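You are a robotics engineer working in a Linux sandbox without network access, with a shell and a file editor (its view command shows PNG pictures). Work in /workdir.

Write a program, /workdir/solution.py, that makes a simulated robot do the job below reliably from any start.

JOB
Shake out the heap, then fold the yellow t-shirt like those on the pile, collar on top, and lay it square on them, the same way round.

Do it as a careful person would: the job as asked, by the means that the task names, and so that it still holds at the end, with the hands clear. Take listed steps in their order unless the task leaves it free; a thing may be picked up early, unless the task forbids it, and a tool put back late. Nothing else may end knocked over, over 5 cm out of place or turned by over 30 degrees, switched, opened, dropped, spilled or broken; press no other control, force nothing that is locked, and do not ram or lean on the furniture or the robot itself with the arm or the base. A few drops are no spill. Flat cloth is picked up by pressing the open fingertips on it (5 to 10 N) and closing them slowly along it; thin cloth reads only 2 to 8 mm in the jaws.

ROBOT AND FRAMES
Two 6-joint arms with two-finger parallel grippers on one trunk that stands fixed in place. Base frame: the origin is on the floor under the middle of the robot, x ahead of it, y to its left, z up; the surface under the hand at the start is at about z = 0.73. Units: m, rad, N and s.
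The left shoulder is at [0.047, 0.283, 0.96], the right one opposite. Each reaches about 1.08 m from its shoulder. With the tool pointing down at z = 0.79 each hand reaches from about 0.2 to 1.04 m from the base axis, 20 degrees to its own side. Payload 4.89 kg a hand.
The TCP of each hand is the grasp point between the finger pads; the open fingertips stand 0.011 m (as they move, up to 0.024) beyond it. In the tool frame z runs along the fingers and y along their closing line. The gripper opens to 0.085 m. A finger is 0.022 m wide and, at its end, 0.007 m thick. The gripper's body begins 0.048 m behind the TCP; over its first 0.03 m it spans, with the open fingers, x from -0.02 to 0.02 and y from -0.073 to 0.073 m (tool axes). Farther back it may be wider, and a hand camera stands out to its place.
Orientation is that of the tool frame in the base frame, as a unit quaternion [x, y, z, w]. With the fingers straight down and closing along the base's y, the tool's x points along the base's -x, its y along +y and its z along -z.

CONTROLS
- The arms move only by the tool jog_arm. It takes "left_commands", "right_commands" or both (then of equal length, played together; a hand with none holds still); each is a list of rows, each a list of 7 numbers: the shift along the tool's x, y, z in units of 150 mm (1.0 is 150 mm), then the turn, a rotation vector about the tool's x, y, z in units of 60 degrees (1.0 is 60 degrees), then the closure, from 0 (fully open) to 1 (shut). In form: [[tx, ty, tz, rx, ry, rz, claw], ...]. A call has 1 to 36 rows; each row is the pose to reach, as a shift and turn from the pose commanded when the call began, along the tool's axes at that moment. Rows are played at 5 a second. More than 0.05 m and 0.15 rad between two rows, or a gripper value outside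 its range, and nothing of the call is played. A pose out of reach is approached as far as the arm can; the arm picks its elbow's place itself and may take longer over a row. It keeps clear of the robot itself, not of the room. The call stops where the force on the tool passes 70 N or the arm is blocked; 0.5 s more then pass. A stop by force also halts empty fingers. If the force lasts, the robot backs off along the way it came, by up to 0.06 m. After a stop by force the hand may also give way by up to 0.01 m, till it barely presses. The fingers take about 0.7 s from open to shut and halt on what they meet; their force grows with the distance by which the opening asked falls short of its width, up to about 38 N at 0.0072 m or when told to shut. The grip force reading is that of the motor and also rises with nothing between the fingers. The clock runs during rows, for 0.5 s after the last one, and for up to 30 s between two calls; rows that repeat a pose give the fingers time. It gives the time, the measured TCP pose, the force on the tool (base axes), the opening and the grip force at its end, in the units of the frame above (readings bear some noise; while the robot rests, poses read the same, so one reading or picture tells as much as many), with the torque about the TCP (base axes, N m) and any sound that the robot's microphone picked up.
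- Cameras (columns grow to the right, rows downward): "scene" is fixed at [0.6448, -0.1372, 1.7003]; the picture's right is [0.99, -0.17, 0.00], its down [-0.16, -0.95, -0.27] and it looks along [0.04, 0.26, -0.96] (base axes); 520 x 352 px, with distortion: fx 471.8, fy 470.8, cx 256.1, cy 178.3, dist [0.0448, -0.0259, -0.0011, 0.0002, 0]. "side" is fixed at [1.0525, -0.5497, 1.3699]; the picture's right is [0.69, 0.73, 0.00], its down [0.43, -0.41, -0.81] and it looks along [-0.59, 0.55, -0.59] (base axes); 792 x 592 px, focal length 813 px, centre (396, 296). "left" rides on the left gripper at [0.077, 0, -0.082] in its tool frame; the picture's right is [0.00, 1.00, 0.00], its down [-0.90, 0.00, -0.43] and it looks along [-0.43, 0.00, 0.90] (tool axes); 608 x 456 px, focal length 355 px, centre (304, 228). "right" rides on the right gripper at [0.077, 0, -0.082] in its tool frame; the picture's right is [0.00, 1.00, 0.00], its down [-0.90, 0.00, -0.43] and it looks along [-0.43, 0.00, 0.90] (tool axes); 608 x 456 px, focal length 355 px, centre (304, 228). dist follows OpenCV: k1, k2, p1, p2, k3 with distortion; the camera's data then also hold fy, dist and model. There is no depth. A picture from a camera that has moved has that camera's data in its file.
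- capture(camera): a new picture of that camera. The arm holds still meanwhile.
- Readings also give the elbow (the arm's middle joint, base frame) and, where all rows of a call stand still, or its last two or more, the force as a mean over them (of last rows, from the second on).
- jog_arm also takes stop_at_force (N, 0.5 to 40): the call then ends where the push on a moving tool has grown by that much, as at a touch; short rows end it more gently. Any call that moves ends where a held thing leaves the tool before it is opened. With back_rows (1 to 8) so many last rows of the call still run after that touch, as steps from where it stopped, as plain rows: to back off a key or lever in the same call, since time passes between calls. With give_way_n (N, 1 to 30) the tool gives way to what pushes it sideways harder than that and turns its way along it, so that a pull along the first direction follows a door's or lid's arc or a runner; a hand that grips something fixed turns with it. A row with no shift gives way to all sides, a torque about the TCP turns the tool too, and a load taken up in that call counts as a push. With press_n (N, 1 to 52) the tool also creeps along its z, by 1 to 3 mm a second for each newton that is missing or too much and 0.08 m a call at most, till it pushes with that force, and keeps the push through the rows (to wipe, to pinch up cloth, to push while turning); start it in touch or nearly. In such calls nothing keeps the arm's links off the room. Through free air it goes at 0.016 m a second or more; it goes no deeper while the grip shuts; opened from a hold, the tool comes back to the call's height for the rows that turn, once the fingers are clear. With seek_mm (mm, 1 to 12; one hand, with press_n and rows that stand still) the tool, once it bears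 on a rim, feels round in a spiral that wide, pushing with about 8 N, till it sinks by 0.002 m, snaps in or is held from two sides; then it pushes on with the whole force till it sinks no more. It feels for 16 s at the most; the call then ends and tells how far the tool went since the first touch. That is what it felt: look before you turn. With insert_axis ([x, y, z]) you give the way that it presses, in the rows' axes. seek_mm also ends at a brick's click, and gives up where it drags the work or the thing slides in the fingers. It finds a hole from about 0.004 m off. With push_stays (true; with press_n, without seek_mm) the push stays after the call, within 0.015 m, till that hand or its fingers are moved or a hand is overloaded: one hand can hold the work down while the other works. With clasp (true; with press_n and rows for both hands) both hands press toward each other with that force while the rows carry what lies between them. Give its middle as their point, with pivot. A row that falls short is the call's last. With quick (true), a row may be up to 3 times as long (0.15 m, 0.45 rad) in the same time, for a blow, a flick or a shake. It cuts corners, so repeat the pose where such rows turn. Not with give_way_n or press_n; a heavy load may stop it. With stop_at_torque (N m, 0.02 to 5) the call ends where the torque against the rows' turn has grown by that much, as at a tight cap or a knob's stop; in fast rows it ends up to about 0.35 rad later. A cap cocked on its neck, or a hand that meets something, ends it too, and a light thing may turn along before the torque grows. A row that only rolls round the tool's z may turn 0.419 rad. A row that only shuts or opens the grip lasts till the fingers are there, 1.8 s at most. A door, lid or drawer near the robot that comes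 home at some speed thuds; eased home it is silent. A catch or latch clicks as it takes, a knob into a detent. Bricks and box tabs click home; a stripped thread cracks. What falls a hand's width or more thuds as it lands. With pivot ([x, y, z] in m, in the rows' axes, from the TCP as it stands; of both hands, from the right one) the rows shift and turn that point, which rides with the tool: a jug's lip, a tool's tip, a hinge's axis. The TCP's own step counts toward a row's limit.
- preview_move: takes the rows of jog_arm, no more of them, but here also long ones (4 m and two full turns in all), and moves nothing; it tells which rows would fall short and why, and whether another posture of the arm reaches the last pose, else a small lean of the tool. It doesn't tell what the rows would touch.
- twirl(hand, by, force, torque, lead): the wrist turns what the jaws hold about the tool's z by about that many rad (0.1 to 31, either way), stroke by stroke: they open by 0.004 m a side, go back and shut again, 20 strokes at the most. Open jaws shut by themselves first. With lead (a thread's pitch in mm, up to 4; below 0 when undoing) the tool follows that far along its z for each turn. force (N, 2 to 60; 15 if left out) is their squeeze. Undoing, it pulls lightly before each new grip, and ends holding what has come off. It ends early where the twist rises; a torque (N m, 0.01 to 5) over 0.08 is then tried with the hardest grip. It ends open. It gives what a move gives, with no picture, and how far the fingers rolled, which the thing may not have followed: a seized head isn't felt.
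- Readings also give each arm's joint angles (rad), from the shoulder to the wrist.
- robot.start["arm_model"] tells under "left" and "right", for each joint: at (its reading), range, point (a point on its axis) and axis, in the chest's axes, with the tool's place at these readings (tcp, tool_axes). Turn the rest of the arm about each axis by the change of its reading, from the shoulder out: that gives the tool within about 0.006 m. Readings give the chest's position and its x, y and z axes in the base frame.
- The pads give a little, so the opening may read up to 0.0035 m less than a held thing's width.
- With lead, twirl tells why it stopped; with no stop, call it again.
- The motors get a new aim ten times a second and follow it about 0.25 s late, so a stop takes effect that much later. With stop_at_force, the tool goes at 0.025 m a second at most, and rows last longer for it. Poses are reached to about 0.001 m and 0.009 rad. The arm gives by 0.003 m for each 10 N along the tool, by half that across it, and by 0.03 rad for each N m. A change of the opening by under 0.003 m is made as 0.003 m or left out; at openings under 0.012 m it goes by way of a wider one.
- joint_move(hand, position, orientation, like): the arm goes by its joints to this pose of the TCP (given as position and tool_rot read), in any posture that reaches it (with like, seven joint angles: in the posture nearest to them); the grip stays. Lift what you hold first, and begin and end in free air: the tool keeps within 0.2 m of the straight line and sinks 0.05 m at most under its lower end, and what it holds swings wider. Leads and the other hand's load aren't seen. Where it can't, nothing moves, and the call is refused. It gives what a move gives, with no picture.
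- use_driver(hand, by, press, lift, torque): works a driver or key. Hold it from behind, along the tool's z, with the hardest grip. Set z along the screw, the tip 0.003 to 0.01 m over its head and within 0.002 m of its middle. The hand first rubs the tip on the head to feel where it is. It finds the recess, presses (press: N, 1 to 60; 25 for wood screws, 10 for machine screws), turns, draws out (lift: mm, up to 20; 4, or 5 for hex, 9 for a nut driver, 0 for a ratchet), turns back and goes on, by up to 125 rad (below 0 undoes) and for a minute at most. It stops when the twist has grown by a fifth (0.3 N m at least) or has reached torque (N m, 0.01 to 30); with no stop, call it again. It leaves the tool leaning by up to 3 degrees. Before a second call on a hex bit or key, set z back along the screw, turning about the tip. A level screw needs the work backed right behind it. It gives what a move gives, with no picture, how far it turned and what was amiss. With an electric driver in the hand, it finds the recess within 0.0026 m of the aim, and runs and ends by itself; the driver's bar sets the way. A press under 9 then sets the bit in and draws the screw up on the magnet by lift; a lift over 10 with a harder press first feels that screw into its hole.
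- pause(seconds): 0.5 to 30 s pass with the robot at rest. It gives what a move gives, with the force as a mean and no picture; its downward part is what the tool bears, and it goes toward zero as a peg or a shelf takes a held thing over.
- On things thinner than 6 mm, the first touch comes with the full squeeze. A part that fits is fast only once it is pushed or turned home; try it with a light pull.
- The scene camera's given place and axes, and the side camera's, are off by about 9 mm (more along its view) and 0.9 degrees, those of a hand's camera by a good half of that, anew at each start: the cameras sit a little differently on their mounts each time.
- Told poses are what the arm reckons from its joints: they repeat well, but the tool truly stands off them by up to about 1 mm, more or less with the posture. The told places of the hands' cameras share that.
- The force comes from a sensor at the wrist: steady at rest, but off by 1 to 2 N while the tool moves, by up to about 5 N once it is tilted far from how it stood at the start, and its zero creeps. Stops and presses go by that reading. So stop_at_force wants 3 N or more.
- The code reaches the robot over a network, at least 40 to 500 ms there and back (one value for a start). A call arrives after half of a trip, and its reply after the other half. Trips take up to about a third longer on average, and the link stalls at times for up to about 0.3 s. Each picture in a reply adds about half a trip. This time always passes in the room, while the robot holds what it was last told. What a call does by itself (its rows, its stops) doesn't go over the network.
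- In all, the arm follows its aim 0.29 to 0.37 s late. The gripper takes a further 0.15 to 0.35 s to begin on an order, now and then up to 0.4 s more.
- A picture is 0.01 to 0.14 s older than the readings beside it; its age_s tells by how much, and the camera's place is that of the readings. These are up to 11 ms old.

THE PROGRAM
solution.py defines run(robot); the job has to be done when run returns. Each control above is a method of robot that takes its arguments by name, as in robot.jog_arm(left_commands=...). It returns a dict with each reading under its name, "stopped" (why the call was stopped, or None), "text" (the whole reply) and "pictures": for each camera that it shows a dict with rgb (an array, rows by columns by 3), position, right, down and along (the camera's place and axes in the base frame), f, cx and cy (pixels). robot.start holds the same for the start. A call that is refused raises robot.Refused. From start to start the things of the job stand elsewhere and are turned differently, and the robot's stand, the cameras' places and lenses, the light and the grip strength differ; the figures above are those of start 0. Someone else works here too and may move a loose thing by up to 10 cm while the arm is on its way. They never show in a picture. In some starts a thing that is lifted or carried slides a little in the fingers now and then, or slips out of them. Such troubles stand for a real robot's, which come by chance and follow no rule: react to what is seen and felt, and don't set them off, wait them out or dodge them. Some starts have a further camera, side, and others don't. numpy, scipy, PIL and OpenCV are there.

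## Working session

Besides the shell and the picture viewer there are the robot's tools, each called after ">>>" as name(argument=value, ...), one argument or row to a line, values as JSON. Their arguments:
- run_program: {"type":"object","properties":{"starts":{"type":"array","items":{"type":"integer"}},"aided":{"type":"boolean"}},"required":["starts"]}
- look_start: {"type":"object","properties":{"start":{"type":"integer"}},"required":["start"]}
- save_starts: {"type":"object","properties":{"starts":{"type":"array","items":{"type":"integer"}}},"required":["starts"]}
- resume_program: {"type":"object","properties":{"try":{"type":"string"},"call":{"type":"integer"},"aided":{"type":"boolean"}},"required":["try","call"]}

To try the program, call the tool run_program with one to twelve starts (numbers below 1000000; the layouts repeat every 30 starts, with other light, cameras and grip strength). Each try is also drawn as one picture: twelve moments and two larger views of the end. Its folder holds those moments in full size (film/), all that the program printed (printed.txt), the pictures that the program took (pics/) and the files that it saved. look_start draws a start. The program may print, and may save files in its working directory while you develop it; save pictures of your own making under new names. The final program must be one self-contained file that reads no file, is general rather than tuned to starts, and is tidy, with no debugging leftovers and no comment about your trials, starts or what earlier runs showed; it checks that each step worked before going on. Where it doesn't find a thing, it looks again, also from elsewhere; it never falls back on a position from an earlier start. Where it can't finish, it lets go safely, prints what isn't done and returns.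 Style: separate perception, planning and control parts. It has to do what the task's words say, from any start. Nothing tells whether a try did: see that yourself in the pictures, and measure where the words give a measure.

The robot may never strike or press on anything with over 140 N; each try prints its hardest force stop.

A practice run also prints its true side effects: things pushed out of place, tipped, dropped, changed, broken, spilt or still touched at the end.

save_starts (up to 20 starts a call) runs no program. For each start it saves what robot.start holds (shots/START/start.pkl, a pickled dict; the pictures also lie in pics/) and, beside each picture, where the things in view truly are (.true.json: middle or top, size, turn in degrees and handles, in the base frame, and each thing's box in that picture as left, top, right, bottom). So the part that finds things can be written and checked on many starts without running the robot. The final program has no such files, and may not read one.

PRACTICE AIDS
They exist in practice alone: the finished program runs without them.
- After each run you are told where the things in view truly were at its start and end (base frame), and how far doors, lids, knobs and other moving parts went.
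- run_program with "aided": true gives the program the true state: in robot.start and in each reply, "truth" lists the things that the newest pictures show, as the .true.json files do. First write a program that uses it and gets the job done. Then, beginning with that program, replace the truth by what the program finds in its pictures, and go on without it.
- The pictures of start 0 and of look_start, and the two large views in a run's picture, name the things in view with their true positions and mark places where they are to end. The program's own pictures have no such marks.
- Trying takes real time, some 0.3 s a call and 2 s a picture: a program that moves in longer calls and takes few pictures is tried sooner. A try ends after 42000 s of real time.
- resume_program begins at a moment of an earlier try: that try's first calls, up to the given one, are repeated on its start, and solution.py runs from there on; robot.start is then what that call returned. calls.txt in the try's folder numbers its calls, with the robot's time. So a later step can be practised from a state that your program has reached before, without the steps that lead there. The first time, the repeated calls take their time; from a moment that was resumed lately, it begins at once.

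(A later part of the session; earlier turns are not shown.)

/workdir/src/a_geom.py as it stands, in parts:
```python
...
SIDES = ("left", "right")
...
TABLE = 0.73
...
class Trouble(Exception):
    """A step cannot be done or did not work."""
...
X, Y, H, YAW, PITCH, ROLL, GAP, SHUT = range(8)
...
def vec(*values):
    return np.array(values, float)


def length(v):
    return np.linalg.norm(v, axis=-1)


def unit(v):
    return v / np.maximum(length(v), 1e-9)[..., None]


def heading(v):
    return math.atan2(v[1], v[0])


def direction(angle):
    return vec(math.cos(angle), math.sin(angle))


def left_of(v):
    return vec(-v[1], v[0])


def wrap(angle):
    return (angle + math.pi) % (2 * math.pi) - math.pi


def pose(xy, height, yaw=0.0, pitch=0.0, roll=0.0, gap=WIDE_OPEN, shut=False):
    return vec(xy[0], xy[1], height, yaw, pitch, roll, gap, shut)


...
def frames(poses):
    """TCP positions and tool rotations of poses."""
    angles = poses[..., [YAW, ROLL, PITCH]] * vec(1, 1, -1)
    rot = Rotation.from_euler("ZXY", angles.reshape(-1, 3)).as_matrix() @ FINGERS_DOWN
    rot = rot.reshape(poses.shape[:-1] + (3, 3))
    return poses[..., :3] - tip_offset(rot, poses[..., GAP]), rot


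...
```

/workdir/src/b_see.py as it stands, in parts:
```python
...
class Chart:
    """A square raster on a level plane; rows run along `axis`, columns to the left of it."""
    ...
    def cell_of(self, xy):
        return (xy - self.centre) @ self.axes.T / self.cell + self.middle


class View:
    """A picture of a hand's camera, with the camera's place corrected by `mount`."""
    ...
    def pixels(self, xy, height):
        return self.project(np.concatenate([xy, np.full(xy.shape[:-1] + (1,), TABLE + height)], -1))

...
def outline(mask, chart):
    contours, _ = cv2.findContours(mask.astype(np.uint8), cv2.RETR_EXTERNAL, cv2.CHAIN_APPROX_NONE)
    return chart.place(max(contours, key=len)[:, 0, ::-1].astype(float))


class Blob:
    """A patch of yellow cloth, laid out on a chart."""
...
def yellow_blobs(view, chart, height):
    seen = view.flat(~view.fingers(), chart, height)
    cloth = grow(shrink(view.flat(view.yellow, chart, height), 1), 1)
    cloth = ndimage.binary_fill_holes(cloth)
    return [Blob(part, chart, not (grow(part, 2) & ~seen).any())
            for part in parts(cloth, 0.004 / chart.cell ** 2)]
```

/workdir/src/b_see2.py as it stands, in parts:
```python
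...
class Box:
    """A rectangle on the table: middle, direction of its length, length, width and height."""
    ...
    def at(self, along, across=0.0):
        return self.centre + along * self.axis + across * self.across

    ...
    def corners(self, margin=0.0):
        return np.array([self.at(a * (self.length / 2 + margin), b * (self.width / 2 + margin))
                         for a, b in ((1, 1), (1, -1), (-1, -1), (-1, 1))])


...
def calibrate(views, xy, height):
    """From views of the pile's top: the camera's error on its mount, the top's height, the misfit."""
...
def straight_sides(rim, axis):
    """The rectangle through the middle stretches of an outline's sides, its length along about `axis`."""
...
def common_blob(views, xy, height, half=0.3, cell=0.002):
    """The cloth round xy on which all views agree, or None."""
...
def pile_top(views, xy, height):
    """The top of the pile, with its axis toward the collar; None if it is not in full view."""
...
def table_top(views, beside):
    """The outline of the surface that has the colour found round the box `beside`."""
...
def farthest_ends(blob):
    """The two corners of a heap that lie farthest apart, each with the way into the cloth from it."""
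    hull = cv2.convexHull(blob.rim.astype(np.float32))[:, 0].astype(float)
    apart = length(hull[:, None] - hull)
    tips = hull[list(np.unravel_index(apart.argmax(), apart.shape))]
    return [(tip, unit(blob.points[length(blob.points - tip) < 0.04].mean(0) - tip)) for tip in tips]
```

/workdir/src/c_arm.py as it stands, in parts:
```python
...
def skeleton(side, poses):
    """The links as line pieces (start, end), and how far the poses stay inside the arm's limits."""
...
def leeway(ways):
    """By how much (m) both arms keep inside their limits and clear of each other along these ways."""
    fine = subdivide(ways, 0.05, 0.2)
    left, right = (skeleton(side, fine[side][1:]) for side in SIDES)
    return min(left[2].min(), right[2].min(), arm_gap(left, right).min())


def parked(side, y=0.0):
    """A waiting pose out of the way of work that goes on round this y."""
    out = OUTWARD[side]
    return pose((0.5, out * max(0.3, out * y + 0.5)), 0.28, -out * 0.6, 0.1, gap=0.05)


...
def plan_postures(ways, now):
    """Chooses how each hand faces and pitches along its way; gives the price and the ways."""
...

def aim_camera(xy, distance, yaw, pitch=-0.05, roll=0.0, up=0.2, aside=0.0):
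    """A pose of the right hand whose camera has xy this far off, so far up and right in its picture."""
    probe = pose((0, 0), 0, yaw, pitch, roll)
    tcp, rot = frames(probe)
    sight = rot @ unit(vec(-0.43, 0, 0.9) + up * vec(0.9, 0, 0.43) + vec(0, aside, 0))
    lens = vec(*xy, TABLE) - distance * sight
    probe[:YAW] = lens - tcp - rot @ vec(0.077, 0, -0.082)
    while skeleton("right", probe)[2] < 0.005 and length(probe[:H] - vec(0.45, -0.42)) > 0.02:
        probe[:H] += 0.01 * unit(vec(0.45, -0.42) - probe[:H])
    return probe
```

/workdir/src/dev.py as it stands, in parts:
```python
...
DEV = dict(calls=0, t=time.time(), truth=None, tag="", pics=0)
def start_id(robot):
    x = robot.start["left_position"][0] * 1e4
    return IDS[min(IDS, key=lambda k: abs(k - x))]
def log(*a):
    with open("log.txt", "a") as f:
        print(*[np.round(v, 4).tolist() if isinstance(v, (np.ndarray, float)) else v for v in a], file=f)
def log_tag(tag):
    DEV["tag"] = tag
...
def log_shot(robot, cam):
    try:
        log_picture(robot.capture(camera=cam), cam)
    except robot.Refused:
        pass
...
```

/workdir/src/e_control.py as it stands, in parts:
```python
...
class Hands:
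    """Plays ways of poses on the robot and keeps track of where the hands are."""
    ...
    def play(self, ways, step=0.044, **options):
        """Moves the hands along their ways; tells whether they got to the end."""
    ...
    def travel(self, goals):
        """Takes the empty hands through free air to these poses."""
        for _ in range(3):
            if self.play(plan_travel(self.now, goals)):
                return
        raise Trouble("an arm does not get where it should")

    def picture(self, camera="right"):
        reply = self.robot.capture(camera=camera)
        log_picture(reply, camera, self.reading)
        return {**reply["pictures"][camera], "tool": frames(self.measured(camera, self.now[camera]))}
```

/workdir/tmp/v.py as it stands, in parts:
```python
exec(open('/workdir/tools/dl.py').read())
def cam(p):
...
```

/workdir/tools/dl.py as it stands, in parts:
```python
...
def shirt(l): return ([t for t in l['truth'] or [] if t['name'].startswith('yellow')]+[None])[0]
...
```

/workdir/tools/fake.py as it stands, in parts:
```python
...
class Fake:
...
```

```bash
cd /workdir; python3 - <<'E'
s=open('src/c_arm.py').read()
a=s.index("def aim_camera")
s=s[:a]+'''
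def smooth_pitch(way):
    """Spreads the changes of pitch over the way, so that none falls on a row that only grips."""
    gone = np.concatenate([[0], np.cumsum(length(np.diff(way[:, :YAW], axis=0)))])
    weights = np.exp(-((gone[:, None] - gone) / 0.04) ** 2)
    way[:, PITCH] = weights @ way[:, PITCH] / weights.sum(1)
    return way


def plan_hands(ways, now, sides=SIDES):
    """Shares one or two ways out among the hands; gives the price and a way for each hand used."""
    ways = [np.array(way) for way in ways]
    for way in ways:
        way[:, YAW] = np.unwrap(way[:, YAW])
    price, plan = min((plan_postures(dict(zip(order, ways)), now) for order in itertools.permutations(sides, len(ways))),
                      key=lambda option: option[0])
    if plan is None:
        raise Trouble("the cloth is out of reach")
    return price, {side: smooth_pitch(way) for side, way in plan.items()}


def camera_pose(xy, distance, yaw, pitch, up=0.26, aside=0.0):
    """The pose in which a hand's camera has xy this far off, and so far up and right in its picture."""
    aimed = pose((0, 0), 0, yaw, pitch)
    tcp, rot = frames(aimed)
    sight = rot @ unit(vec(-0.43, 0, 0.9) + up * vec(0.9, 0, 0.43) + vec(0, aside, 0))
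    aimed[:YAW] = vec(*xy, TABLE) - distance * sight - tcp - rot @ vec(0.077, 0, -0.082)
    return aimed


def plan_look(xy, distance, yaws=(0.0,), pitch=-0.15, up=0.26, aside=0.0):
    """The right hand's pose to look at xy, leaning no more than its reach demands."""
    options = np.array([camera_pose(xy, distance, yaw, pitch + lean, up, aside)
                        for lean in np.arange(0, 0.9, 0.05) for yaw in yaws])
    return options[np.minimum(skeleton("right", options)[2], 0.01).argmax()]

'''
open('src/c_arm.py','w').write(s)
E
cat >> src/b_see2.py <<'E'

def find_hem(blob, outward):
    """The ends of the straight edge that faces about this way, its left one first; or None."""
    best = None
    for angle in np.radians(np.arange(-40, 41, 1.0)):
        normal = direction(heading(outward) + angle)
        depth = blob.rim @ normal
        edge = blob.rim[depth > depth.max() - 0.012]
        if best is None or len(edge) > len(best[0]):
            best = (edge, normal)
    edge, normal = best
    slope = np.polyfit(edge @ left_of(normal), edge @ normal, 1)[0]
    hem = Box(edge.mean(0), direction(heading(normal) - math.atan(slope)), (0, 0))
    rim = hem.local(blob.rim)
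    near = rim[rim[:, 0] > -0.035]
    ends = []
    for sign in (1, -1):
        across = np.percentile(sign * near[:, 1], 97) * sign
        ends.append(hem.at(np.percentile(near[abs(near[:, 1] - across) < 0.035, 0], 90), across))
    return np.array(ends) if 0.26 < length(ends[0] - ends[1]) < 0.38 else None


def extent(box, blob, along, sign, band=0.012):
    """How far the cloth reaches to one side of the box's axis, at this place along it."""
    points = box.local(blob.rim)
    across = sign * points[abs(points[:, 0] - along) < band, 1]
    return float(np.median(across[across > across.max() - 0.03])) if len(across) else 0.0


def spread_shirt(blob, hem):
    """The body of a shirt that lies open, as a box whose axis runs from the hem to the collar."""
    foot, width = hem.mean(0), length(hem[0] - hem[1])
    box = Box(foot, left_of(unit(hem[0] - hem[1])), (0, 0))
    top = np.percentile(box.local(blob.rim)[:, 0], 96)
    stations = np.array([0.04, 0.1, 0.16, top - 0.04, top - 0.025])
    middles = [(extent(box, blob, u, 1, 0.004) - extent(box, blob, u, -1, 0.004)) / 2 for u in stations]
    slope, offset = np.polyfit(stations, middles, 1)
    return Box(box.at(top / 2, offset + slope * top / 2), direction(heading(box.axis) + math.atan(slope)), (top, width))


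def follow(box, old_rim, blob):
    """The box moved as these outline points have to move to lie on the blob's outline."""
    local = box.local(old_rim)
    for _ in range(15):
        points = box.centre + local @ np.array([box.axis, box.across])
        gaps = length(points[:, None] - blob.rim)
        good = gaps.min(1) <= np.percentile(gaps.min(1), 85)
        a, b = local[good], blob.rim[gaps.argmin(1)[good]]
        (c, s), (t, d) = (a - a.mean(0)).T @ (b - b.mean(0))
        axis = unit(vec(c + d, s - t))
        box = Box(b.mean(0) - a.mean(0) @ np.array([axis, left_of(axis)]), axis, (box.length, box.width))
    return box

E
cat > src/d_plan.py <<'E'

# ---------------------------------------------------------------- planning: the cloth's ways

HOVER = 0.075


def pinch(xy, closing, gap, height=0.0, pitch=0.0, roll=0.0, hover=HOVER):
    """Down onto the cloth with open fingers, which then shut along the direction `closing`."""
    down = pose(xy, height, heading(closing) - math.pi / 2, pitch, roll, gap)
    way = [down + rise * np.eye(8)[H] for rise in (hover, 0.022, 0.006, 0.0, 0.0)]
    return way + [down + np.eye(8)[SHUT]]


def release(last, back=0.03):
    """Opens the fingers and draws them off the cloth along their own line."""
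    opened = last * (1 - np.eye(8)[SHUT])
    drawn = opened.copy()
    drawn[:YAW] -= back * frames(last)[1][:, 2]
    return [opened, drawn, drawn + 0.06 * np.eye(8)[H]]


def taut(middle, angle, half, height, pitch, roll=0.0, gap=0.03):
    """Two hands that face each other with the cloth between them, which trails toward `angle`."""
    across = left_of(direction(angle))
    return [pose(middle + sign * half * across, height, angle - sign * math.pi / 2, pitch, sign * roll, gap, True)
            for sign in (1, -1)]


def carried(first, second, stages):
    """The two hands' ways from their pinches through these stages to the release."""
    ways = [first + [stage[0] for stage in stages], second + [stage[1] for stage in stages]]
    return [way + release(way[-1]) for way in ways]


def shake_ways(ends, line, var):
    """Takes the heap by two ends, lifts and stretches it, and lays it with the held line at `line`."""
    grips = []
    for (tip, inward), (other, _) in (ends, ends[::-1]):
        if var["cuff"] == "old":
            grips.append(pinch(tip + 0.025 * inward, direction(heading(other - tip) + 0.39 + math.pi / 2), 0.055, 0, 0.25, hover=0.17))
        else:
            grips.append(pinch(tip + 0.022 * inward, left_of(inward), var["cuff"], -0.0005, 0.25, hover=0.17))
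    middle = (ends[0][0] + ends[1][0]) / 2
    angle = heading(ends[0][0] - ends[1][0]) - math.pi / 2
    half = 0.188
    stages = [taut(middle, angle, 0.11, 0.05, 0.3), taut(middle, angle / 2, 0.15, 0.18, 0.45),
              taut(line + vec(0.3, 0), 0, half, 0.37, 0.7),
              taut(line + vec(0.33, 0), 0, half, 0.29, 0.7), taut(line + vec(0.03, 0), 0, half, 0.03, 0.6),
              taut(line, 0, half, 0.012, 0.6)]
    return carried(*grips, stages)


def spread_ways(hem, foot, angle, drop=0.39):
    """Hangs the shirt up by its hem's corners and lays it down with the hem at `foot`, facing `angle`."""
    across = unit(hem[0] - hem[1])
    inward, half = left_of(across), length(hem[0] - hem[1]) / 2 - 0.011
    grips = [pinch(corner + 0.028 * inward - sign * 0.011 * across, -sign * inward, 0.04, -0.0005, 0.3)
             for corner, sign in zip(hem, (1, -1))]
    start, middle, ahead = heading(-inward), hem.mean(0), direction(angle)
    angle = start + wrap(angle - start)
    line = foot - 0.025 * ahead
    stages = [taut(middle + 0.04 * inward, start, half, 0.04, 0.3), taut(middle + 0.12 * inward, start, half, 0.2, 0.4),
              taut((middle + 0.25 * inward + line - drop * ahead) / 2, start + 0.35 * (angle - start), half, drop + 0.03, 0.4),
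              taut(line - (drop - 0.02) * ahead, angle, half, drop + 0.04, 0.4), taut(line - (drop - 0.01) * ahead, angle, half, drop - 0.01, 0.4),
              taut(line - 0.04 * ahead, angle, half, 0.04, 0.4), taut(line, angle, half, 0.006, 0.3)]
    return carried(*grips, stages)


def fold_way(edge, toward, depth, inset, gap, press, land, tilt, arch, pitch=0.0, points=6):
    """Pinches an edge and lays it over, so that the crease comes `depth` in from it."""
    way = pinch(edge + inset * toward, toward, gap, press, pitch)
    flap = depth - inset - gap / 2
    for part in np.arange(1, points + 1) / points:
        angle = math.pi * part
        xy = edge + toward * (inset + flap * (1 - math.cos(angle)))
        height = arch * flap * math.sin(angle) + land * part
        way.append(pose(xy, height, way[0][YAW], pitch, -tilt * part ** 1.5, 0.022, True))
    return way + release(way[-1])


def side_fold_ways(shirt, blob, sign, half_width, var):
    """Lays one side of the shirt, with its sleeve, onto its back."""
    toward = -sign * shirt.across
    foot = -shirt.length / 2
    rim = shirt.local(blob.rim) * vec(1, sign)
    corner = np.percentile(rim[abs(rim[:, 1] - shirt.width / 2 + 0.025) < 0.015, 0], 3) + 0.016
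    outward = direction(math.pi / 2 - var["alpha"])
    reach = rim @ outward
    sleeve = rim[reach > reach.max() - 0.004].mean(0)[0] - 0.012 * outward[0] * 1.5
    ways = []
    for along, press, facing in ((max(corner, foot + 0.01), -0.001, 1), (sleeve, 0.0, -1)):
        out = extent(shirt, blob, along, sign, 0.008)
        ways.append(fold_way(shirt.at(along, sign * out), toward, out - half_width + var.get("more", 0.0), var["inset"], var["gap"], press,
                             0.008 if facing > 0 else 0.012, var["tilt"], var["arch"], 0.2 * facing * sign))
    return ways


def cross_fold_ways(strip, blob, size, var):
    """Lays one end of the strip over the other, so that the collar's part gets this length."""
    end = var["cross"]
    toward = -end * strip.axis
    depth = size + 0.006 if end > 0 else strip.length - size - 0.006
    rim = strip.local(blob.rim) * vec(end, 1)
    ways = []
    for sign in (1, -1):
        across = sign * (strip.width / 2 - 0.018)
        out = np.percentile(rim[abs(rim[:, 1] - across) < 0.008, 0], 90)
        ways.append(fold_way(strip.at(end * out, across), toward, depth + out - strip.length / 2, var["xinset"], var["xgap"], 0.0,
                             0.018, 0.7, var["xarch"], -0.3 * sign * end, 8))
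    return ways


def stack_way(packet, face_up, pile, var):
    """Takes the packet with one hand and lays it on the pile."""
    kind = var["carry"]
    spot = {"end": vec(-1, 0), "corner": vec(-1, -1), "side": vec(0, -1)}[kind]
    into = unit(-spot)
    grip = spot * vec(packet.length, packet.width) / 2 + into * (var["tinset"] + (0.012 if kind == "corner" else 0))
    closing = into[0] * packet.axis + into[1] * packet.across
    way = pinch(packet.at(*grip), closing, var["tgap"], -0.001, 0.0, var["troll"])
    turn = heading(pile.axis) - heading(packet.axis) + (0 if face_up else math.pi)
    trail = into[0] * pile.axis + into[1] * pile.across
    goal = pile.at(*grip)
    span = length(spot * vec(packet.length, packet.width)) - 0.02
    yaw = way[0][YAW]
    end_yaw = yaw + (wrap(turn) if face_up else wrap(turn + 0.5) - 0.5)
    top = pile.height
    hang = span + 0.04
    high = var.get("high", 1.0)
    if high < 1:
        for xy, height, part in ((packet.at(*grip), 0.04, 0), (packet.at(*grip) + 0.25 * high * closing * 0.5, top + high * span, 0),
                                 (goal + trail * (span + 0.12), top + high * span, 1), (goal + trail * span * 0.5, top + high * span, 1),
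                                 (goal + trail * 0.03, top + 0.03, 1), (goal, top + 0.004, 1)):
            way.append(pose(xy, height, yaw + part * (end_yaw - yaw), 0, 0.75, 0.03, True))
    else:
        for xy, height, part, roll in ((packet.at(*grip) + 0.01 * closing, 0.04, 0, var["troll"]), (packet.at(*grip) + 0.8 * span * closing, hang, 0, 0),
                                       (packet.at(*grip) + 0.8 * span * closing, top + hang, 0, 0),
                                       (goal + trail * (span + 0.01), top + hang, 1, 0), (goal + trail * span, top + span + 0.005, 1, 0.1),
                                       (goal + trail * span * 0.45, top + 0.6 * span, 1, 0.5), (goal + trail * 0.02, top + 0.04, 1, 0.75),
                                       (goal, top + 0.002, 1, 0.75)):
            way.append(pose(xy, height, yaw + part * (end_yaw - yaw), 0, roll, 0.03, True))
    return [way + release(way[-1], 0.045)]

E
cat > tmp/feas.py <<'E'
exec(open('/workdir/tools/dl.py').read())
import time
def shape(pts,box):
    ch=Chart(box.centre,0.35); m=np.zeros(ch.points.shape[:2],np.uint8)
    cv2.fillPoly(m,[ch.cell_of(np.array([box.at(*p) for p in pts]))[:,::-1].round().astype(np.int32)],1); return Blob(m>0,ch)
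half=[(-.2,.16),(.04,.16),(.04,.2),(.10,.215),(.17,.15),(.2,.06)]
var=dict(cuff=0.04,alpha=0.4,inset=0.02,gap=0.03,tilt=0.7,arch=0.9,cross=1,xinset=0.02,xgap=0.035,xarch=0.6,carry='end',tinset=0.012,tgap=0.05,troll=0.5)
now={s:parked(s) for s in SIDES}
def rep(name,ways,sides=SIDES):
    t=time.time()
    try:
        p,w=plan_hands(ways,now,sides); full={s:w.get(s,np.repeat([parked(s)],len(w['right']),0)) for s in SIDES}
        print('  %s %.1f m%.3f'%(name,p,leeway(full)),*['%s y%.1f>%.1f p%.1f..%.1f'%(s[0],x[0,YAW],x[-1,YAW],x[:,PITCH].min(),x[:,PITCH].max()) for s,x in w.items()],'%.1fs'%(time.time()-t))
    except Trouble as e: print('  ',name,e)
for x0,y0,heap,th,pile,pa in ((0.445,-0.015,(.856,-.179),.46,(.735,-.72),-.37),(0.4,-0.06,(.736,-.216),0.1,(.69,-.884),.25),(0.3,-0.065,(.70,-.226),.3,(.59,-.81),-.23),(0.2,0.235,(.6,.07),.3,(.49,-.5),.5),(0.345,0.385,(.76,.259),.2,(.65,-.4),-.5)):
    print('table',x0,y0)
    c=direction(1.73+th); heap=vec(*heap)
    ends=[(heap+0.125*c,-c),(heap-0.115*c,direction(1.24+th))]
    line=vec(max(x0+0.08,0.42),min(y0-0.27,0.05)); rep('shake',shake_ways(ends,line,var))
    hem=line+vec(.26,0)+np.array([[0,.16],[0,-.16]])
    for phi in (90,):
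        foot=vec(max(x0+0.25,0.62),min(y0-0.04,0.15)); a=math.radians(phi)
        rep('spread',spread_ways(hem,foot,a))
        S=Box(foot-0.2*direction(a),-direction(a),(0.4,0.32)); B=shape(half+[(u,-v) for u,v in half[::-1]],S)
        for sg in (1,-1): rep('side%d'%sg,side_fold_ways(S,B,sg,0.088,var))
        T=Box(S.centre,S.axis,(0.39,0.18)); B=shape([(-.195,.09),(.195,.09),(.195,-.09),(-.195,-.09)],T)
        for e in (1,-1): rep('cross%d'%e,cross_fold_ways(T,B,0.214,{**var,'cross':e}))
        P=Box(vec(*pile),direction(pa),(0.214,0.18),0.048)
        for k in ('end','corner','side'): rep(k,stack_way(Box(foot-0.08*direction(a),direction(a),(0.214,0.18)),True,P,{**var,'carry':k}),('right',))
        rep('flip',stack_way(Box(foot-0.29*direction(a),-direction(a),(0.214,0.18)),False,P,var),('right',))
        print('   look',plan_look(S.centre,0.63,(0,1.57)).round(2))
E
python3 tmp/feas.py
```

```text
table 0.445 -0.015
  shake 2.3 m0.000 l y-1.0>-1.6 p0.3..0.8 r y1.7>1.6 p0.3..0.6 0.2s
   spread the cloth is out of reach
  side1 1.8 m0.011 l y-1.6>-1.6 p-0.1..0.1 r y1.6>1.6 p-0.1..-0.1 0.1s
  side-1 1.6 m0.002 l y-1.6>-1.6 p-0.1..0.1 r y1.6>1.6 p-0.1..-0.1 0.2s
  cross1 42.8 m-0.029 r y0.0>0.0 p-0.1..-0.0 l y0.0>0.0 p0.5..0.9 0.2s
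  cross-1 34.1 m-0.041 r y0.0>0.0 p-0.3..-0.3 l y0.0>0.0 p0.5..0.9 0.1s
  end 0.2 m0.003 r y0.0>-1.9 p0.0..0.0 0.0s
  corner 0.6 m0.006 r y0.8>-1.2 p0.0..0.2 0.0s
  side 0.5 m0.009 r y1.6>-0.4 p0.0..0.0 0.0s
  flip 1.3 m-0.002 r y0.0>-1.9 p0.0..0.2 0.0s
   look [ 0.7  -0.22  0.52  1.57 -0.15  0.    0.08  0.  ]
table 0.4 -0.06
  shake 1.6 m0.007 l y-1.3>-1.6 p0.3..0.6 r y1.3>1.6 p0.3..0.6 0.2s
   spread the cloth is out of reach
  side1 1.4 m0.005 l y-1.6>-1.6 p-0.1..-0.0 r y1.6>1.6 p-0.1..-0.1 0.1s
  side-1 1.2 m0.003 l y-1.6>-1.6 p-0.1..0.1 r y1.6>1.6 p-0.1..-0.1 0.2s
  cross1 74.8 m-0.052 r y0.0>0.0 p-0.3..-0.2 l y0.0>0.0 p0.5..0.9 0.1s
   cross-1 the cloth is out of reach
  end 0.6 m0.025 r y0.0>-1.3 p0.0..0.2 0.0s
  corner 0.0 m0.017 r y0.8>-0.5 p0.0..0.0 0.0s
  side 5.2 m0.013 r y1.6>0.2 p0.0..0.9 0.0s
  flip 0.6 m0.025 r y0.0>-1.3 p0.0..0.2 0.0s
   look [ 0.69 -0.3   0.52  0.   -0.15  0.    0.08  0.  ]
table 0.3 -0.065
  shake 1.4 m0.045 l y-1.1>-1.6 p0.3..0.6 r y1.5>1.6 p0.3..0.6 0.2s
   spread the cloth is out of reach
  side1 0.8 m0.024 l y-1.6>-1.6 p-0.1..-0.0 r y1.6>1.6 p-0.1..-0.1 0.1s
  side-1 0.8 m0.009 l y-1.6>-1.6 p-0.1..-0.0 r y1.6>1.6 p-0.1..-0.1 0.2s
  cross1 65.2 m-0.046 r y0.0>0.0 p-0.3..-0.3 l y0.0>0.0 p0.5..0.9 0.1s
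   cross-1 the cloth is out of reach
  end 0.1 m0.048 r y0.0>-1.8 p0.0..0.0 0.0s
  corner 0.0 m0.048 r y0.8>-1.0 p0.0..0.0 0.0s
  side 0.1 m0.048 r y1.6>-0.2 p0.0..0.0 0.0s
  flip 0.1 m0.048 r y0.0>-1.8 p0.0..0.0 0.0s
   look [ 0.66 -0.31  0.52  0.   -0.15  0.    0.08  0.  ]
table 0.2 0.235
  shake 1.4 m0.020 l y-1.1>-1.6 p0.3..0.6 r y1.5>1.6 p0.3..0.6 0.3s
  spread 5.4 m0.003 l y-1.6>0.0 p0.2..0.3 r y-1.6>0.0 p-0.3..0.1 0.2s
  side1 0.3 m0.036 l y-1.6>-1.6 p-0.1..-0.1 r y1.6>1.6 p-0.1..-0.1 0.2s
  side-1 0.3 m0.036 l y-1.6>-1.6 p-0.1..-0.1 r y1.6>1.6 p-0.1..-0.1 0.2s
  cross1 2.8 m0.007 l y0.0>0.0 p-0.1..-0.0 r y0.0>0.0 p0.4..0.5 0.2s
  cross-1 0.4 m0.011 r y0.0>0.0 p-0.3..-0.3 l y0.0>0.0 p0.3..0.3 0.2s
  end 1.1 m0.040 r y0.0>-1.1 p-0.3..0.0 0.0s
  corner 0.0 m0.048 r y0.8>-0.3 p0.0..0.0 0.0s
  side 0.7 m0.014 r y1.6>0.5 p0.0..0.1 0.0s
  flip 0.1 m0.048 r y0.0>-1.1 p0.0..0.0 0.0s
   look [ 0.6  -0.05  0.53  0.   -0.05  0.    0.08  0.  ]
table 0.345 0.385
  shake 1.6 m0.003 l y-1.2>-1.6 p0.3..0.6 r y1.4>1.6 p0.5..0.6 0.4s
  spread 5.4 m0.003 l y-1.6>0.0 p0.2..0.3 r y-1.6>0.0 p-0.3..0.1 0.2s
  side1 0.3 m0.036 l y-1.6>-1.6 p-0.1..-0.1 r y1.6>1.6 p-0.1..-0.1 0.2s
  side-1 0.3 m0.036 l y-1.6>-1.6 p-0.1..-0.1 r y1.6>1.6 p-0.1..-0.1 0.2s
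  cross1 2.8 m0.007 l y0.0>0.0 p-0.1..-0.0 r y0.0>0.0 p0.4..0.5 0.2s
  cross-1 0.4 m0.011 r y0.0>0.0 p-0.3..-0.3 l y0.0>0.0 p0.3..0.3 0.2s
  end 0.1 m0.037 r y0.0>-2.1 p0.0..0.0 0.0s
  corner 1.7 m0.013 r y0.8>-1.3 p-0.4..0.0 0.0s
  side 0.7 m0.014 r y1.6>-0.5 p0.0..0.1 0.0s
  flip 0.1 m0.048 r y0.0>-2.1 p0.0..0.0 0.0s
   look [ 0.6  -0.05  0.53  0.   -0.05  0.    0.08  0.  ]
```

```bash
cd /workdir; python3 - <<'E'
s=open('src/d_plan.py').read()
a=s.index("def cross_fold_ways")
s=s[:a]+'''def cross_fold_ways(strip, blob, size, var):
    """Lays one end of the strip over the other, so that the collar's part gets this length."""
    end = var["cross"] or -1
    toward = -end * strip.axis
    depth = size + 0.006 if end > 0 else strip.length - size - 0.006
    rim = strip.local(blob.rim) * vec(end, 1)
    ways = []
    for sign in (1, -1) if var["cross"] else (0,):
        across = sign * (strip.width / 2 - 0.018)
        out = np.percentile(rim[(abs(rim[:, 1] - across) < 0.008) & (rim[:, 0] > 0), 0], 50)
        ways.append(fold_way(strip.at(end * out, across), toward, depth + out - strip.length / 2, var["xinset"], var["xgap"], 0.0,
                             0.018, 0.7, var["xarch"], -0.3 * sign * end, 8))
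    return ways


def stack_way(packet, face_up, pile, var):
    """Takes the packet with one hand and lays it on the pile."""
    kind, flip = var["carry"], 1 if face_up else -1
    spot = {"end": vec(-1, 0), "corner": vec(-1, -flip), "side": vec(0, -1)}[kind]
    into = unit(-spot)
    grip = spot * vec(packet.length, packet.width) / 2 + into * (var["tinset"] + (0.012 if kind == "corner" else 0))
    closing = into[0] * packet.axis + into[1] * packet.across
    start = packet.at(*grip)
    way = pinch(start, closing, var["tgap"], -0.001, 0.0, var["troll"])
    trail = into[0] * pile.axis + flip * into[1] * pile.across
    goal = pile.at(grip[0], flip * grip[1])
    span = length(spot * vec(packet.length, packet.width)) - 0.02
    yaw, turn = way[0][YAW], wrap(heading(flip * trail) - heading(closing))
    top, hang, high = pile.height, span + 0.04, var.get("high", 1.0)
    if high < 1:
        stages = [(start, 0.04, 0, 0.75), (start + 0.1 * high * closing, top + high * span, 0, 0.75),
                  (goal + trail * (span + 0.12), top + high * span, 1, 0.75), (goal + trail * span * 0.5, top + high * span, 1, 0.75)]
    else:
        stages = [(start + 0.01 * closing, 0.04, 0, var["troll"]), (start + 0.8 * span * closing, hang, 0, 0),
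                  (start + 0.8 * span * closing, top + hang, 0, 0),
                  (goal + trail * (span + 0.01), top + hang, 1, 0), (goal + trail * span, top + span + 0.005, 1, 0.1 * flip),
                  (goal + trail * span * 0.45, top + 0.6 * span, 1, 0.5 * flip)]
    stages += [(goal + trail * 0.02, top + 0.04, 1, 0.75 * flip), (goal, top + 0.002, 1, 0.75 * flip)]
    way += [pose(xy, height, yaw + part * turn, 0, roll, 0.03, True) for xy, height, part, roll in stages]
    return [way + release(way[-1], 0.045)]

'''
open('src/d_plan.py','w').write(s)
E
cat > src/x_fold.py <<'E'

PILE_VIEWS = ((0.45, -1.3, -0.05, 0.25, 0.0), (0.3, -0.3, 0.5, 0.35, 0.3), (0.3, 0.3, -0.4, 0.2, -0.3), (0.47, 1.57, -0.05, 0.35, 0.25))

class Job:
    def __init__(self, robot):
        self.robot, self.hands, self.mount = robot, Hands(robot), np.zeros(6)

    def view_from(self, goal, y=None):
        self.hands.travel({"right": goal, "left": parked("left", goal[Y] if y is None else y)})
        return View(self.hands.picture(), self.mount)

    def look(self, xy, size, height=0.004, yaws=(0.0, 1.57)):
        view = self.view_from(plan_look(xy, size / 0.76, yaws), xy[1])
        return view, common_blob([view], xy, height, 0.36)

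    def handle(self, ways, sides=SIDES, at_top=None, step=0.035):
        hands = self.hands
        price, plan = plan_hands(ways, hands.now, sides)
        log("price", price)
        hands.travel({s: w[0] for s, w in plan.items()})
        way = plan["right"]
        shut = np.flatnonzero(way[:, SHUT])
        cut = lambda a, b: {s: w[a:b] for s, w in plan.items()}
        hands.play(cut(1, shut[0] + 1))
        at = shut[0] + 1
        if at_top:
            top = int(np.argmax(way[:, H] > way[:, H].max() - 1e-6)) + 1
            hands.play(cut(at, top))
            at_top()
            at = top
        hands.play(cut(at, None), step)

    def run(self, var):
        hands = self.hands
        log_tag("survey")
        views = [self.view_from(pose((0.48, -0.6), 0.5, 0, -0.05), 0.1)]
        xy = max(yellow_blobs(views[0], Chart((0.7, -0.4), 0.75, 0.004), 0.04), key=lambda b: b.fill).centre
        for distance, yaw, pitch, up, aside in PILE_VIEWS:
            views.append(self.view_from(plan_look(xy, distance, (yaw,), pitch, up, aside), 0.1))
        cal = views[1:] + views[:1]
        self.mount, height, worst = calibrate(cal, xy, 0.04)
        pile = pile_top(cal, xy, height)
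        log("pile", pile.centre, heading(pile.axis), pile.length, pile.width, height, worst, self.mount)
        views.append(self.view_from(pose((0.5, -0.08), 0.5, 0, -0.05), 0.1))
        table = table_top([views[0], views[-1]], pile)
        heap = max((b for b in yellow_blobs(views[-1], Chart((0.7, -0.1), 0.6, 0.004), 0.02) if length(b.centre - pile.centre) > 0.2), key=lambda b: b.area).centre
        log_tag("heap")
        two = [self.view_from(plan_look(heap, 0.42, (0.4,), -0.15, 0.25, aside), heap[1]) for aside in (0.2, -0.1)]
        blob = common_blob(two, heap, 0.004)
        x0, y0 = table[:, 0].min(), table[:, 1].max()
        log("table", x0, y0)
        ends = sorted(farthest_ends(blob), key=lambda e: -e[0][1])
        line = vec(max(x0 + 0.08, 0.42), min(y0 - 0.27, 0.05))

        def shake():
            top = dict(hands.now)
            hands.play({s: [top[s] + dz * np.eye(8)[H] for dz in (-0.06, 0.03, -0.06, 0.03, 0, 0)] for s in SIDES}, 0.14, quick=True)

        log_tag("S1")
        self.handle(shake_ways(ends, line, var), at_top=shake, step=0.04)
        view, blob = self.look(line + vec(0.14, 0), 0.42, yaws=(0.0,))
        hem = find_hem(blob, vec(1, 0))
        log("hem", hem)
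        foot, angle = vec(max(x0 + 0.25, 0.62), min(y0 - 0.04, 0.15)), math.pi / 2
        log_tag("S2")
        self.handle(spread_ways(hem, foot, angle), step=0.04)
        view, blob = self.look(foot - 0.2 * direction(angle), 0.5)
        shirt = spread_shirt(blob, find_hem(blob, direction(angle)))
        log("shirt", shirt.centre, heading(shirt.axis), shirt.length, shirt.width, blob.area)
        log_tag("F1")
        self.handle(side_fold_ways(shirt, blob, -1, pile.width / 2, var))
        old = blob.rim[shirt.local(blob.rim)[:, 1] > 0.0][::4]
        view, blob = self.look(shirt.at(0, 0.05), 0.42)
        shirt = follow(shirt, old, blob)
        log("shirt", shirt.centre, heading(shirt.axis), [round(extent(shirt, blob, u, -1), 3) for u in (-0.18, -0.1, 0, 0.1, 0.15)])
        log_tag("F2")
        self.handle(side_fold_ways(shirt, blob, 1, pile.width / 2, var))
        view, blob = self.look(shirt.centre, 0.36, 0.008, (0.0,))
        strip = straight_sides(blob.rim, shirt.axis)
        log("strip", strip.centre, heading(strip.axis), strip.length, strip.width, blob.fill)
        log_tag("X")
        self.handle(cross_fold_ways(strip, blob, pile.length, var), SIDES if var["cross"] else ("right",), step=0.04)
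        face_up = var["cross"] > 0
        axis = -strip.axis if face_up else strip.axis
        view, blob = self.look(strip.at(-0.12 if face_up else 0.09), 0.33, 0.012)
        packet = straight_sides(blob.rim, axis)
        log("packet", packet.centre, heading(packet.axis), packet.length, packet.width, blob.fill)
        log_tag("T")
        self.handle(stack_way(packet, face_up, pile, var), ("right",), lambda: log_shot(self.robot, "side"), 0.035)
        view, blob = self.look(pile.centre, 0.36, height + 0.01)
        self.view_from(plan_look(pile.centre, 0.4, (0.0,), 0.45))

FA = dict(inset=0.022, gap=0.03, tilt=0.7, arch=0.9, alpha=0.4)
FB = dict(inset=0.008, gap=0.04, tilt=0.7, arch=0.9, alpha=0.4)
FC = dict(inset=0.015, gap=0.03, tilt=0.2, arch=1.0, alpha=0.7)
FD = dict(inset=0.010, gap=0.03, tilt=0.7, arch=0.65, alpha=0.15)
XA, XB = dict(xinset=0.024, xgap=0.035), dict(xinset=0.008, xgap=0.045)
TA, TB = dict(tinset=0.012, tgap=0.055, troll=0.5), dict(tinset=0.012, tgap=0.055, troll=0.0)
VARS = {
    3: dict(cuff=0.04, **FA, cross=1, xarch=0.6, **XA, carry="end", **TA),
    7: dict(cuff="old", **FB, cross=1, xarch=0.6, **XB, carry="corner", **TA),
    8: dict(cuff=0.04, **FC, cross=1, xarch=0.4, **XA, carry="side", **TA),
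    13: dict(cuff=0.045, **FD, cross=1, xarch=0.8, **XB, carry="end", high=0.3, **TA),
    14: dict(cuff="old", **FA, cross=-1, xarch=0.7, **XB, carry="end", **TB),
    15: dict(cuff=0.04, **FB, cross=-1, xarch=0.7, **XA, carry="end", **TA),
    20: dict(cuff=0.045, **FC, cross=-1, xarch=0.5, **XB, carry="corner", **TB),
    23: dict(cuff="old", **FD, cross=0, xarch=0.7, **XA, carry="end", **TB),
    24: dict(cuff=0.04, **FA, cross=0, xarch=0.5, **XB, carry="end", **TA),
    25: dict(cuff=0.045, **FB, cross=1, xarch=0.6, **XA, carry="side", high=0.3, **TB),
    28: dict(cuff="old", **FC, cross=1, xarch=0.6, **XB, carry="corner", high=0.2, **TB),
    27: dict(cuff=0.04, **FD, cross=1, xarch=0.6, **XA, carry="end", **TB),
}

def run(robot):
    var = VARS[start_id(robot)]
    log("variant", var)
    Job(robot).run(var)
E
cat > tools/build.sh <<'E'
cd /workdir; cat src/a_geom.py src/dev.py src/b_see.py src/b_see2.py src/c_arm.py src/d_plan.py src/e_control.py "$@" > solution.py
E
sh tools/build.sh src/x_fold.py
cat > tools/synth.py <<'E'
"""Draws flat polygons for the fake robot, by the job's current tag."""
def draw(s,camera,polys,pilebox):
    tcp=np.array(s.st[camera+'_position']); rot=Rotation.from_quat(s.st[camera+'_tool_rot']).as_matrix()
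    p=dict(position=tcp+rot@vec(.077,0,-.082),right=rot@vec(0,1,0),down=rot@unit(vec(-.9,0,-.43)),along=rot@unit(vec(-.43,0,.9)),f=355,cx=304,cy=228,rgb=np.zeros((456,608,3),np.uint8))
    v=View(p); im=p['rgb']; im[:]=(110,100,90)
    def fill(pts,h,col): cv2.fillPoly(im,[np.clip(v.pixels(np.array(pts,float),h)*16,-1e6,1e6).astype(np.int32)],col,cv2.LINE_AA,4)
    fill([(s.x0,s.y0),(s.x0+.85,s.y0),(s.x0+.85,-1.3),(s.x0,-1.3)],0,(120,140,130))
    P=pilebox; fill(P.corners(),.045,(200,170,45)); fill([P.at(a,b) for a,b in((.01,.04),(.01,-.04),(-.04,-.04),(-.04,.04))],.045,(60,110,70))
    fill([P.at(a,b) for a,b in((.085,.04),(.085,-.04),(.088,-.04),(.088,.04))],.045,(160,135,35))
    for q in polys: fill(q,0.004,(200,170,45))
    return p
def scene(s,camera):
    tag=DEV['tag']; P=Box(vec(s.x0+.26,s.y0-.77),direction(0.3),(.214,.18))
    half=[(-.2,.16),(.04,.16),(.04,.2),(.10,.215),(.17,.15),(.2,.06)]; m=lambda h:[(u,-v) for u,v in h[::-1]]
    S=Box(vec(max(s.x0+.25,.62),min(s.y0-.04,.15)-.2),vec(0,-1),(.4,.32)); line=vec(max(s.x0+.08,.42),min(s.y0-.27,.05))
    if tag in('survey','heap'): q=vec(s.x0+.38,s.y0-.16)+np.array([(-.04,.12),(.07,.07),(.09,-.07),(.0,-.125),(-.08,0)])
    elif tag=='S1': q=line+np.array([(0,.21),(.07,.16),(.26,.16),(.26,-.16),(.07,-.16),(0,-.21)])
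    else:
        st=[(-.2,.09),(.19,.09),(.2,.06)]
        h={'S2':half+m(half),'F1':half+m(st),'F2':st+m(st),'X':[(u+(-.12 if VAR['cross']>0 else .09),v) for u,v in((-.107,.09),(.107,.09),(.107,-.09),(-.107,-.09))],'T':[]}[tag]
        q=[S.at(*p) for p in h]
    return draw(s,camera,[q] if len(q) else [],P)
E
cat > tmp/t.py <<'E'
import sys,os; sys.path.insert(0,'/workdir/tools'); from fake import *
os.chdir('/workdir/tmp'); exec(open('/workdir/solution.py').read()); exec(open('/workdir/tools/synth.py').read())
for i in VARS:
    open('log.txt','w'); VAR=VARS[i]
    f=Fake(i,picture=lambda s,c:scene(s,'right'))
    t0=time.time(); run(f); print(i,round(f.st['clock']),'%.0fs'%(time.time()-t0),[l.split()[1] for l in open('log.txt') if l.startswith('price')])
E
python3 tmp/t.py; cut -c1-200 tmp/log.txt | grep -v '^#'
```

```text
3 124 2s ['1.3727', '7.403', '0.3292', '0.329', '5.2646', '0.1572']
7 124 2s ['1.4086', '5.2992', '0.3282', '0.1722', '3.7853', '0.0786']
8 125 2s ['1.3776', '5.2992', '0.3285', '0.1723', '2.6844', '0.6499']
13 117 2s ['1.3771', '6.0677', '0.3287', '0.1722', '4.5316', '0.3825']
14 115 2s ['1.4229', '5.2992', '0.3285', '0.1722', '0.825', '1.2483']
15 116 2s ['1.3753', '5.4196', '0.3281', '0.1722', '0.0839', '0.0']
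20 115 2s ['1.3776', '5.2992', '0.3285', '0.1723', '0.8251', '0.0785']
23 118 2s ['1.4086', '5.2992', '0.3282', '0.1722', '0.0001', '1.7325']
24 113 1s ['1.3771', '6.0677', '0.3287', '0.1722', '0.0001', '0.3825']
25 117 2s ['1.3727', '7.403', '0.3292', '0.329', '5.2646', '3.1448']
28 117 2s ['1.4229', '5.2992', '0.3287', '0.1723', '3.6937', '0.0786']
27 118 2s ['1.3755', '14.2102', '0.1722', '0.1722', '3.7759', '0.0']
variant {'cuff': 0.04, 'inset': 0.01, 'gap': 0.03, 'tilt': 0.7, 'arch': 0.65, 'alpha': 0.15, 'cross': 1, 'xarch': 0.6, 'xinset': 0.024, 'xgap': 0.035, 'carry': 'end', 'tinset': 0.012, 'tgap': 0.055, '
seams [0.1002, 0.0]
pile [0.5665, -0.6465] 0.3122 0.2156 0.1815 0.0446 0.1068 [-0.0001, -0.0006, 0.0002, -0.0007, 0.0003, -0.0005]
table 0.31 0.12
price 1.3755
hem [[0.68, 0.014], [0.68, -0.306]]
price 14.2102
shirt [0.6201, -0.115] -1.5699 0.398 0.32 0.1347
price 0.1722
shirt [0.6201, -0.1149] -1.5717 [0.09, 0.09, 0.09, 0.09, 0.09]
price 0.1722
strip [0.6201, -0.1159] -1.5711 0.398 0.176 1.0066
price 3.7759
packet [0.6191, 0.0031] 1.571 0.21 0.174 1.0059
price 0.0
```

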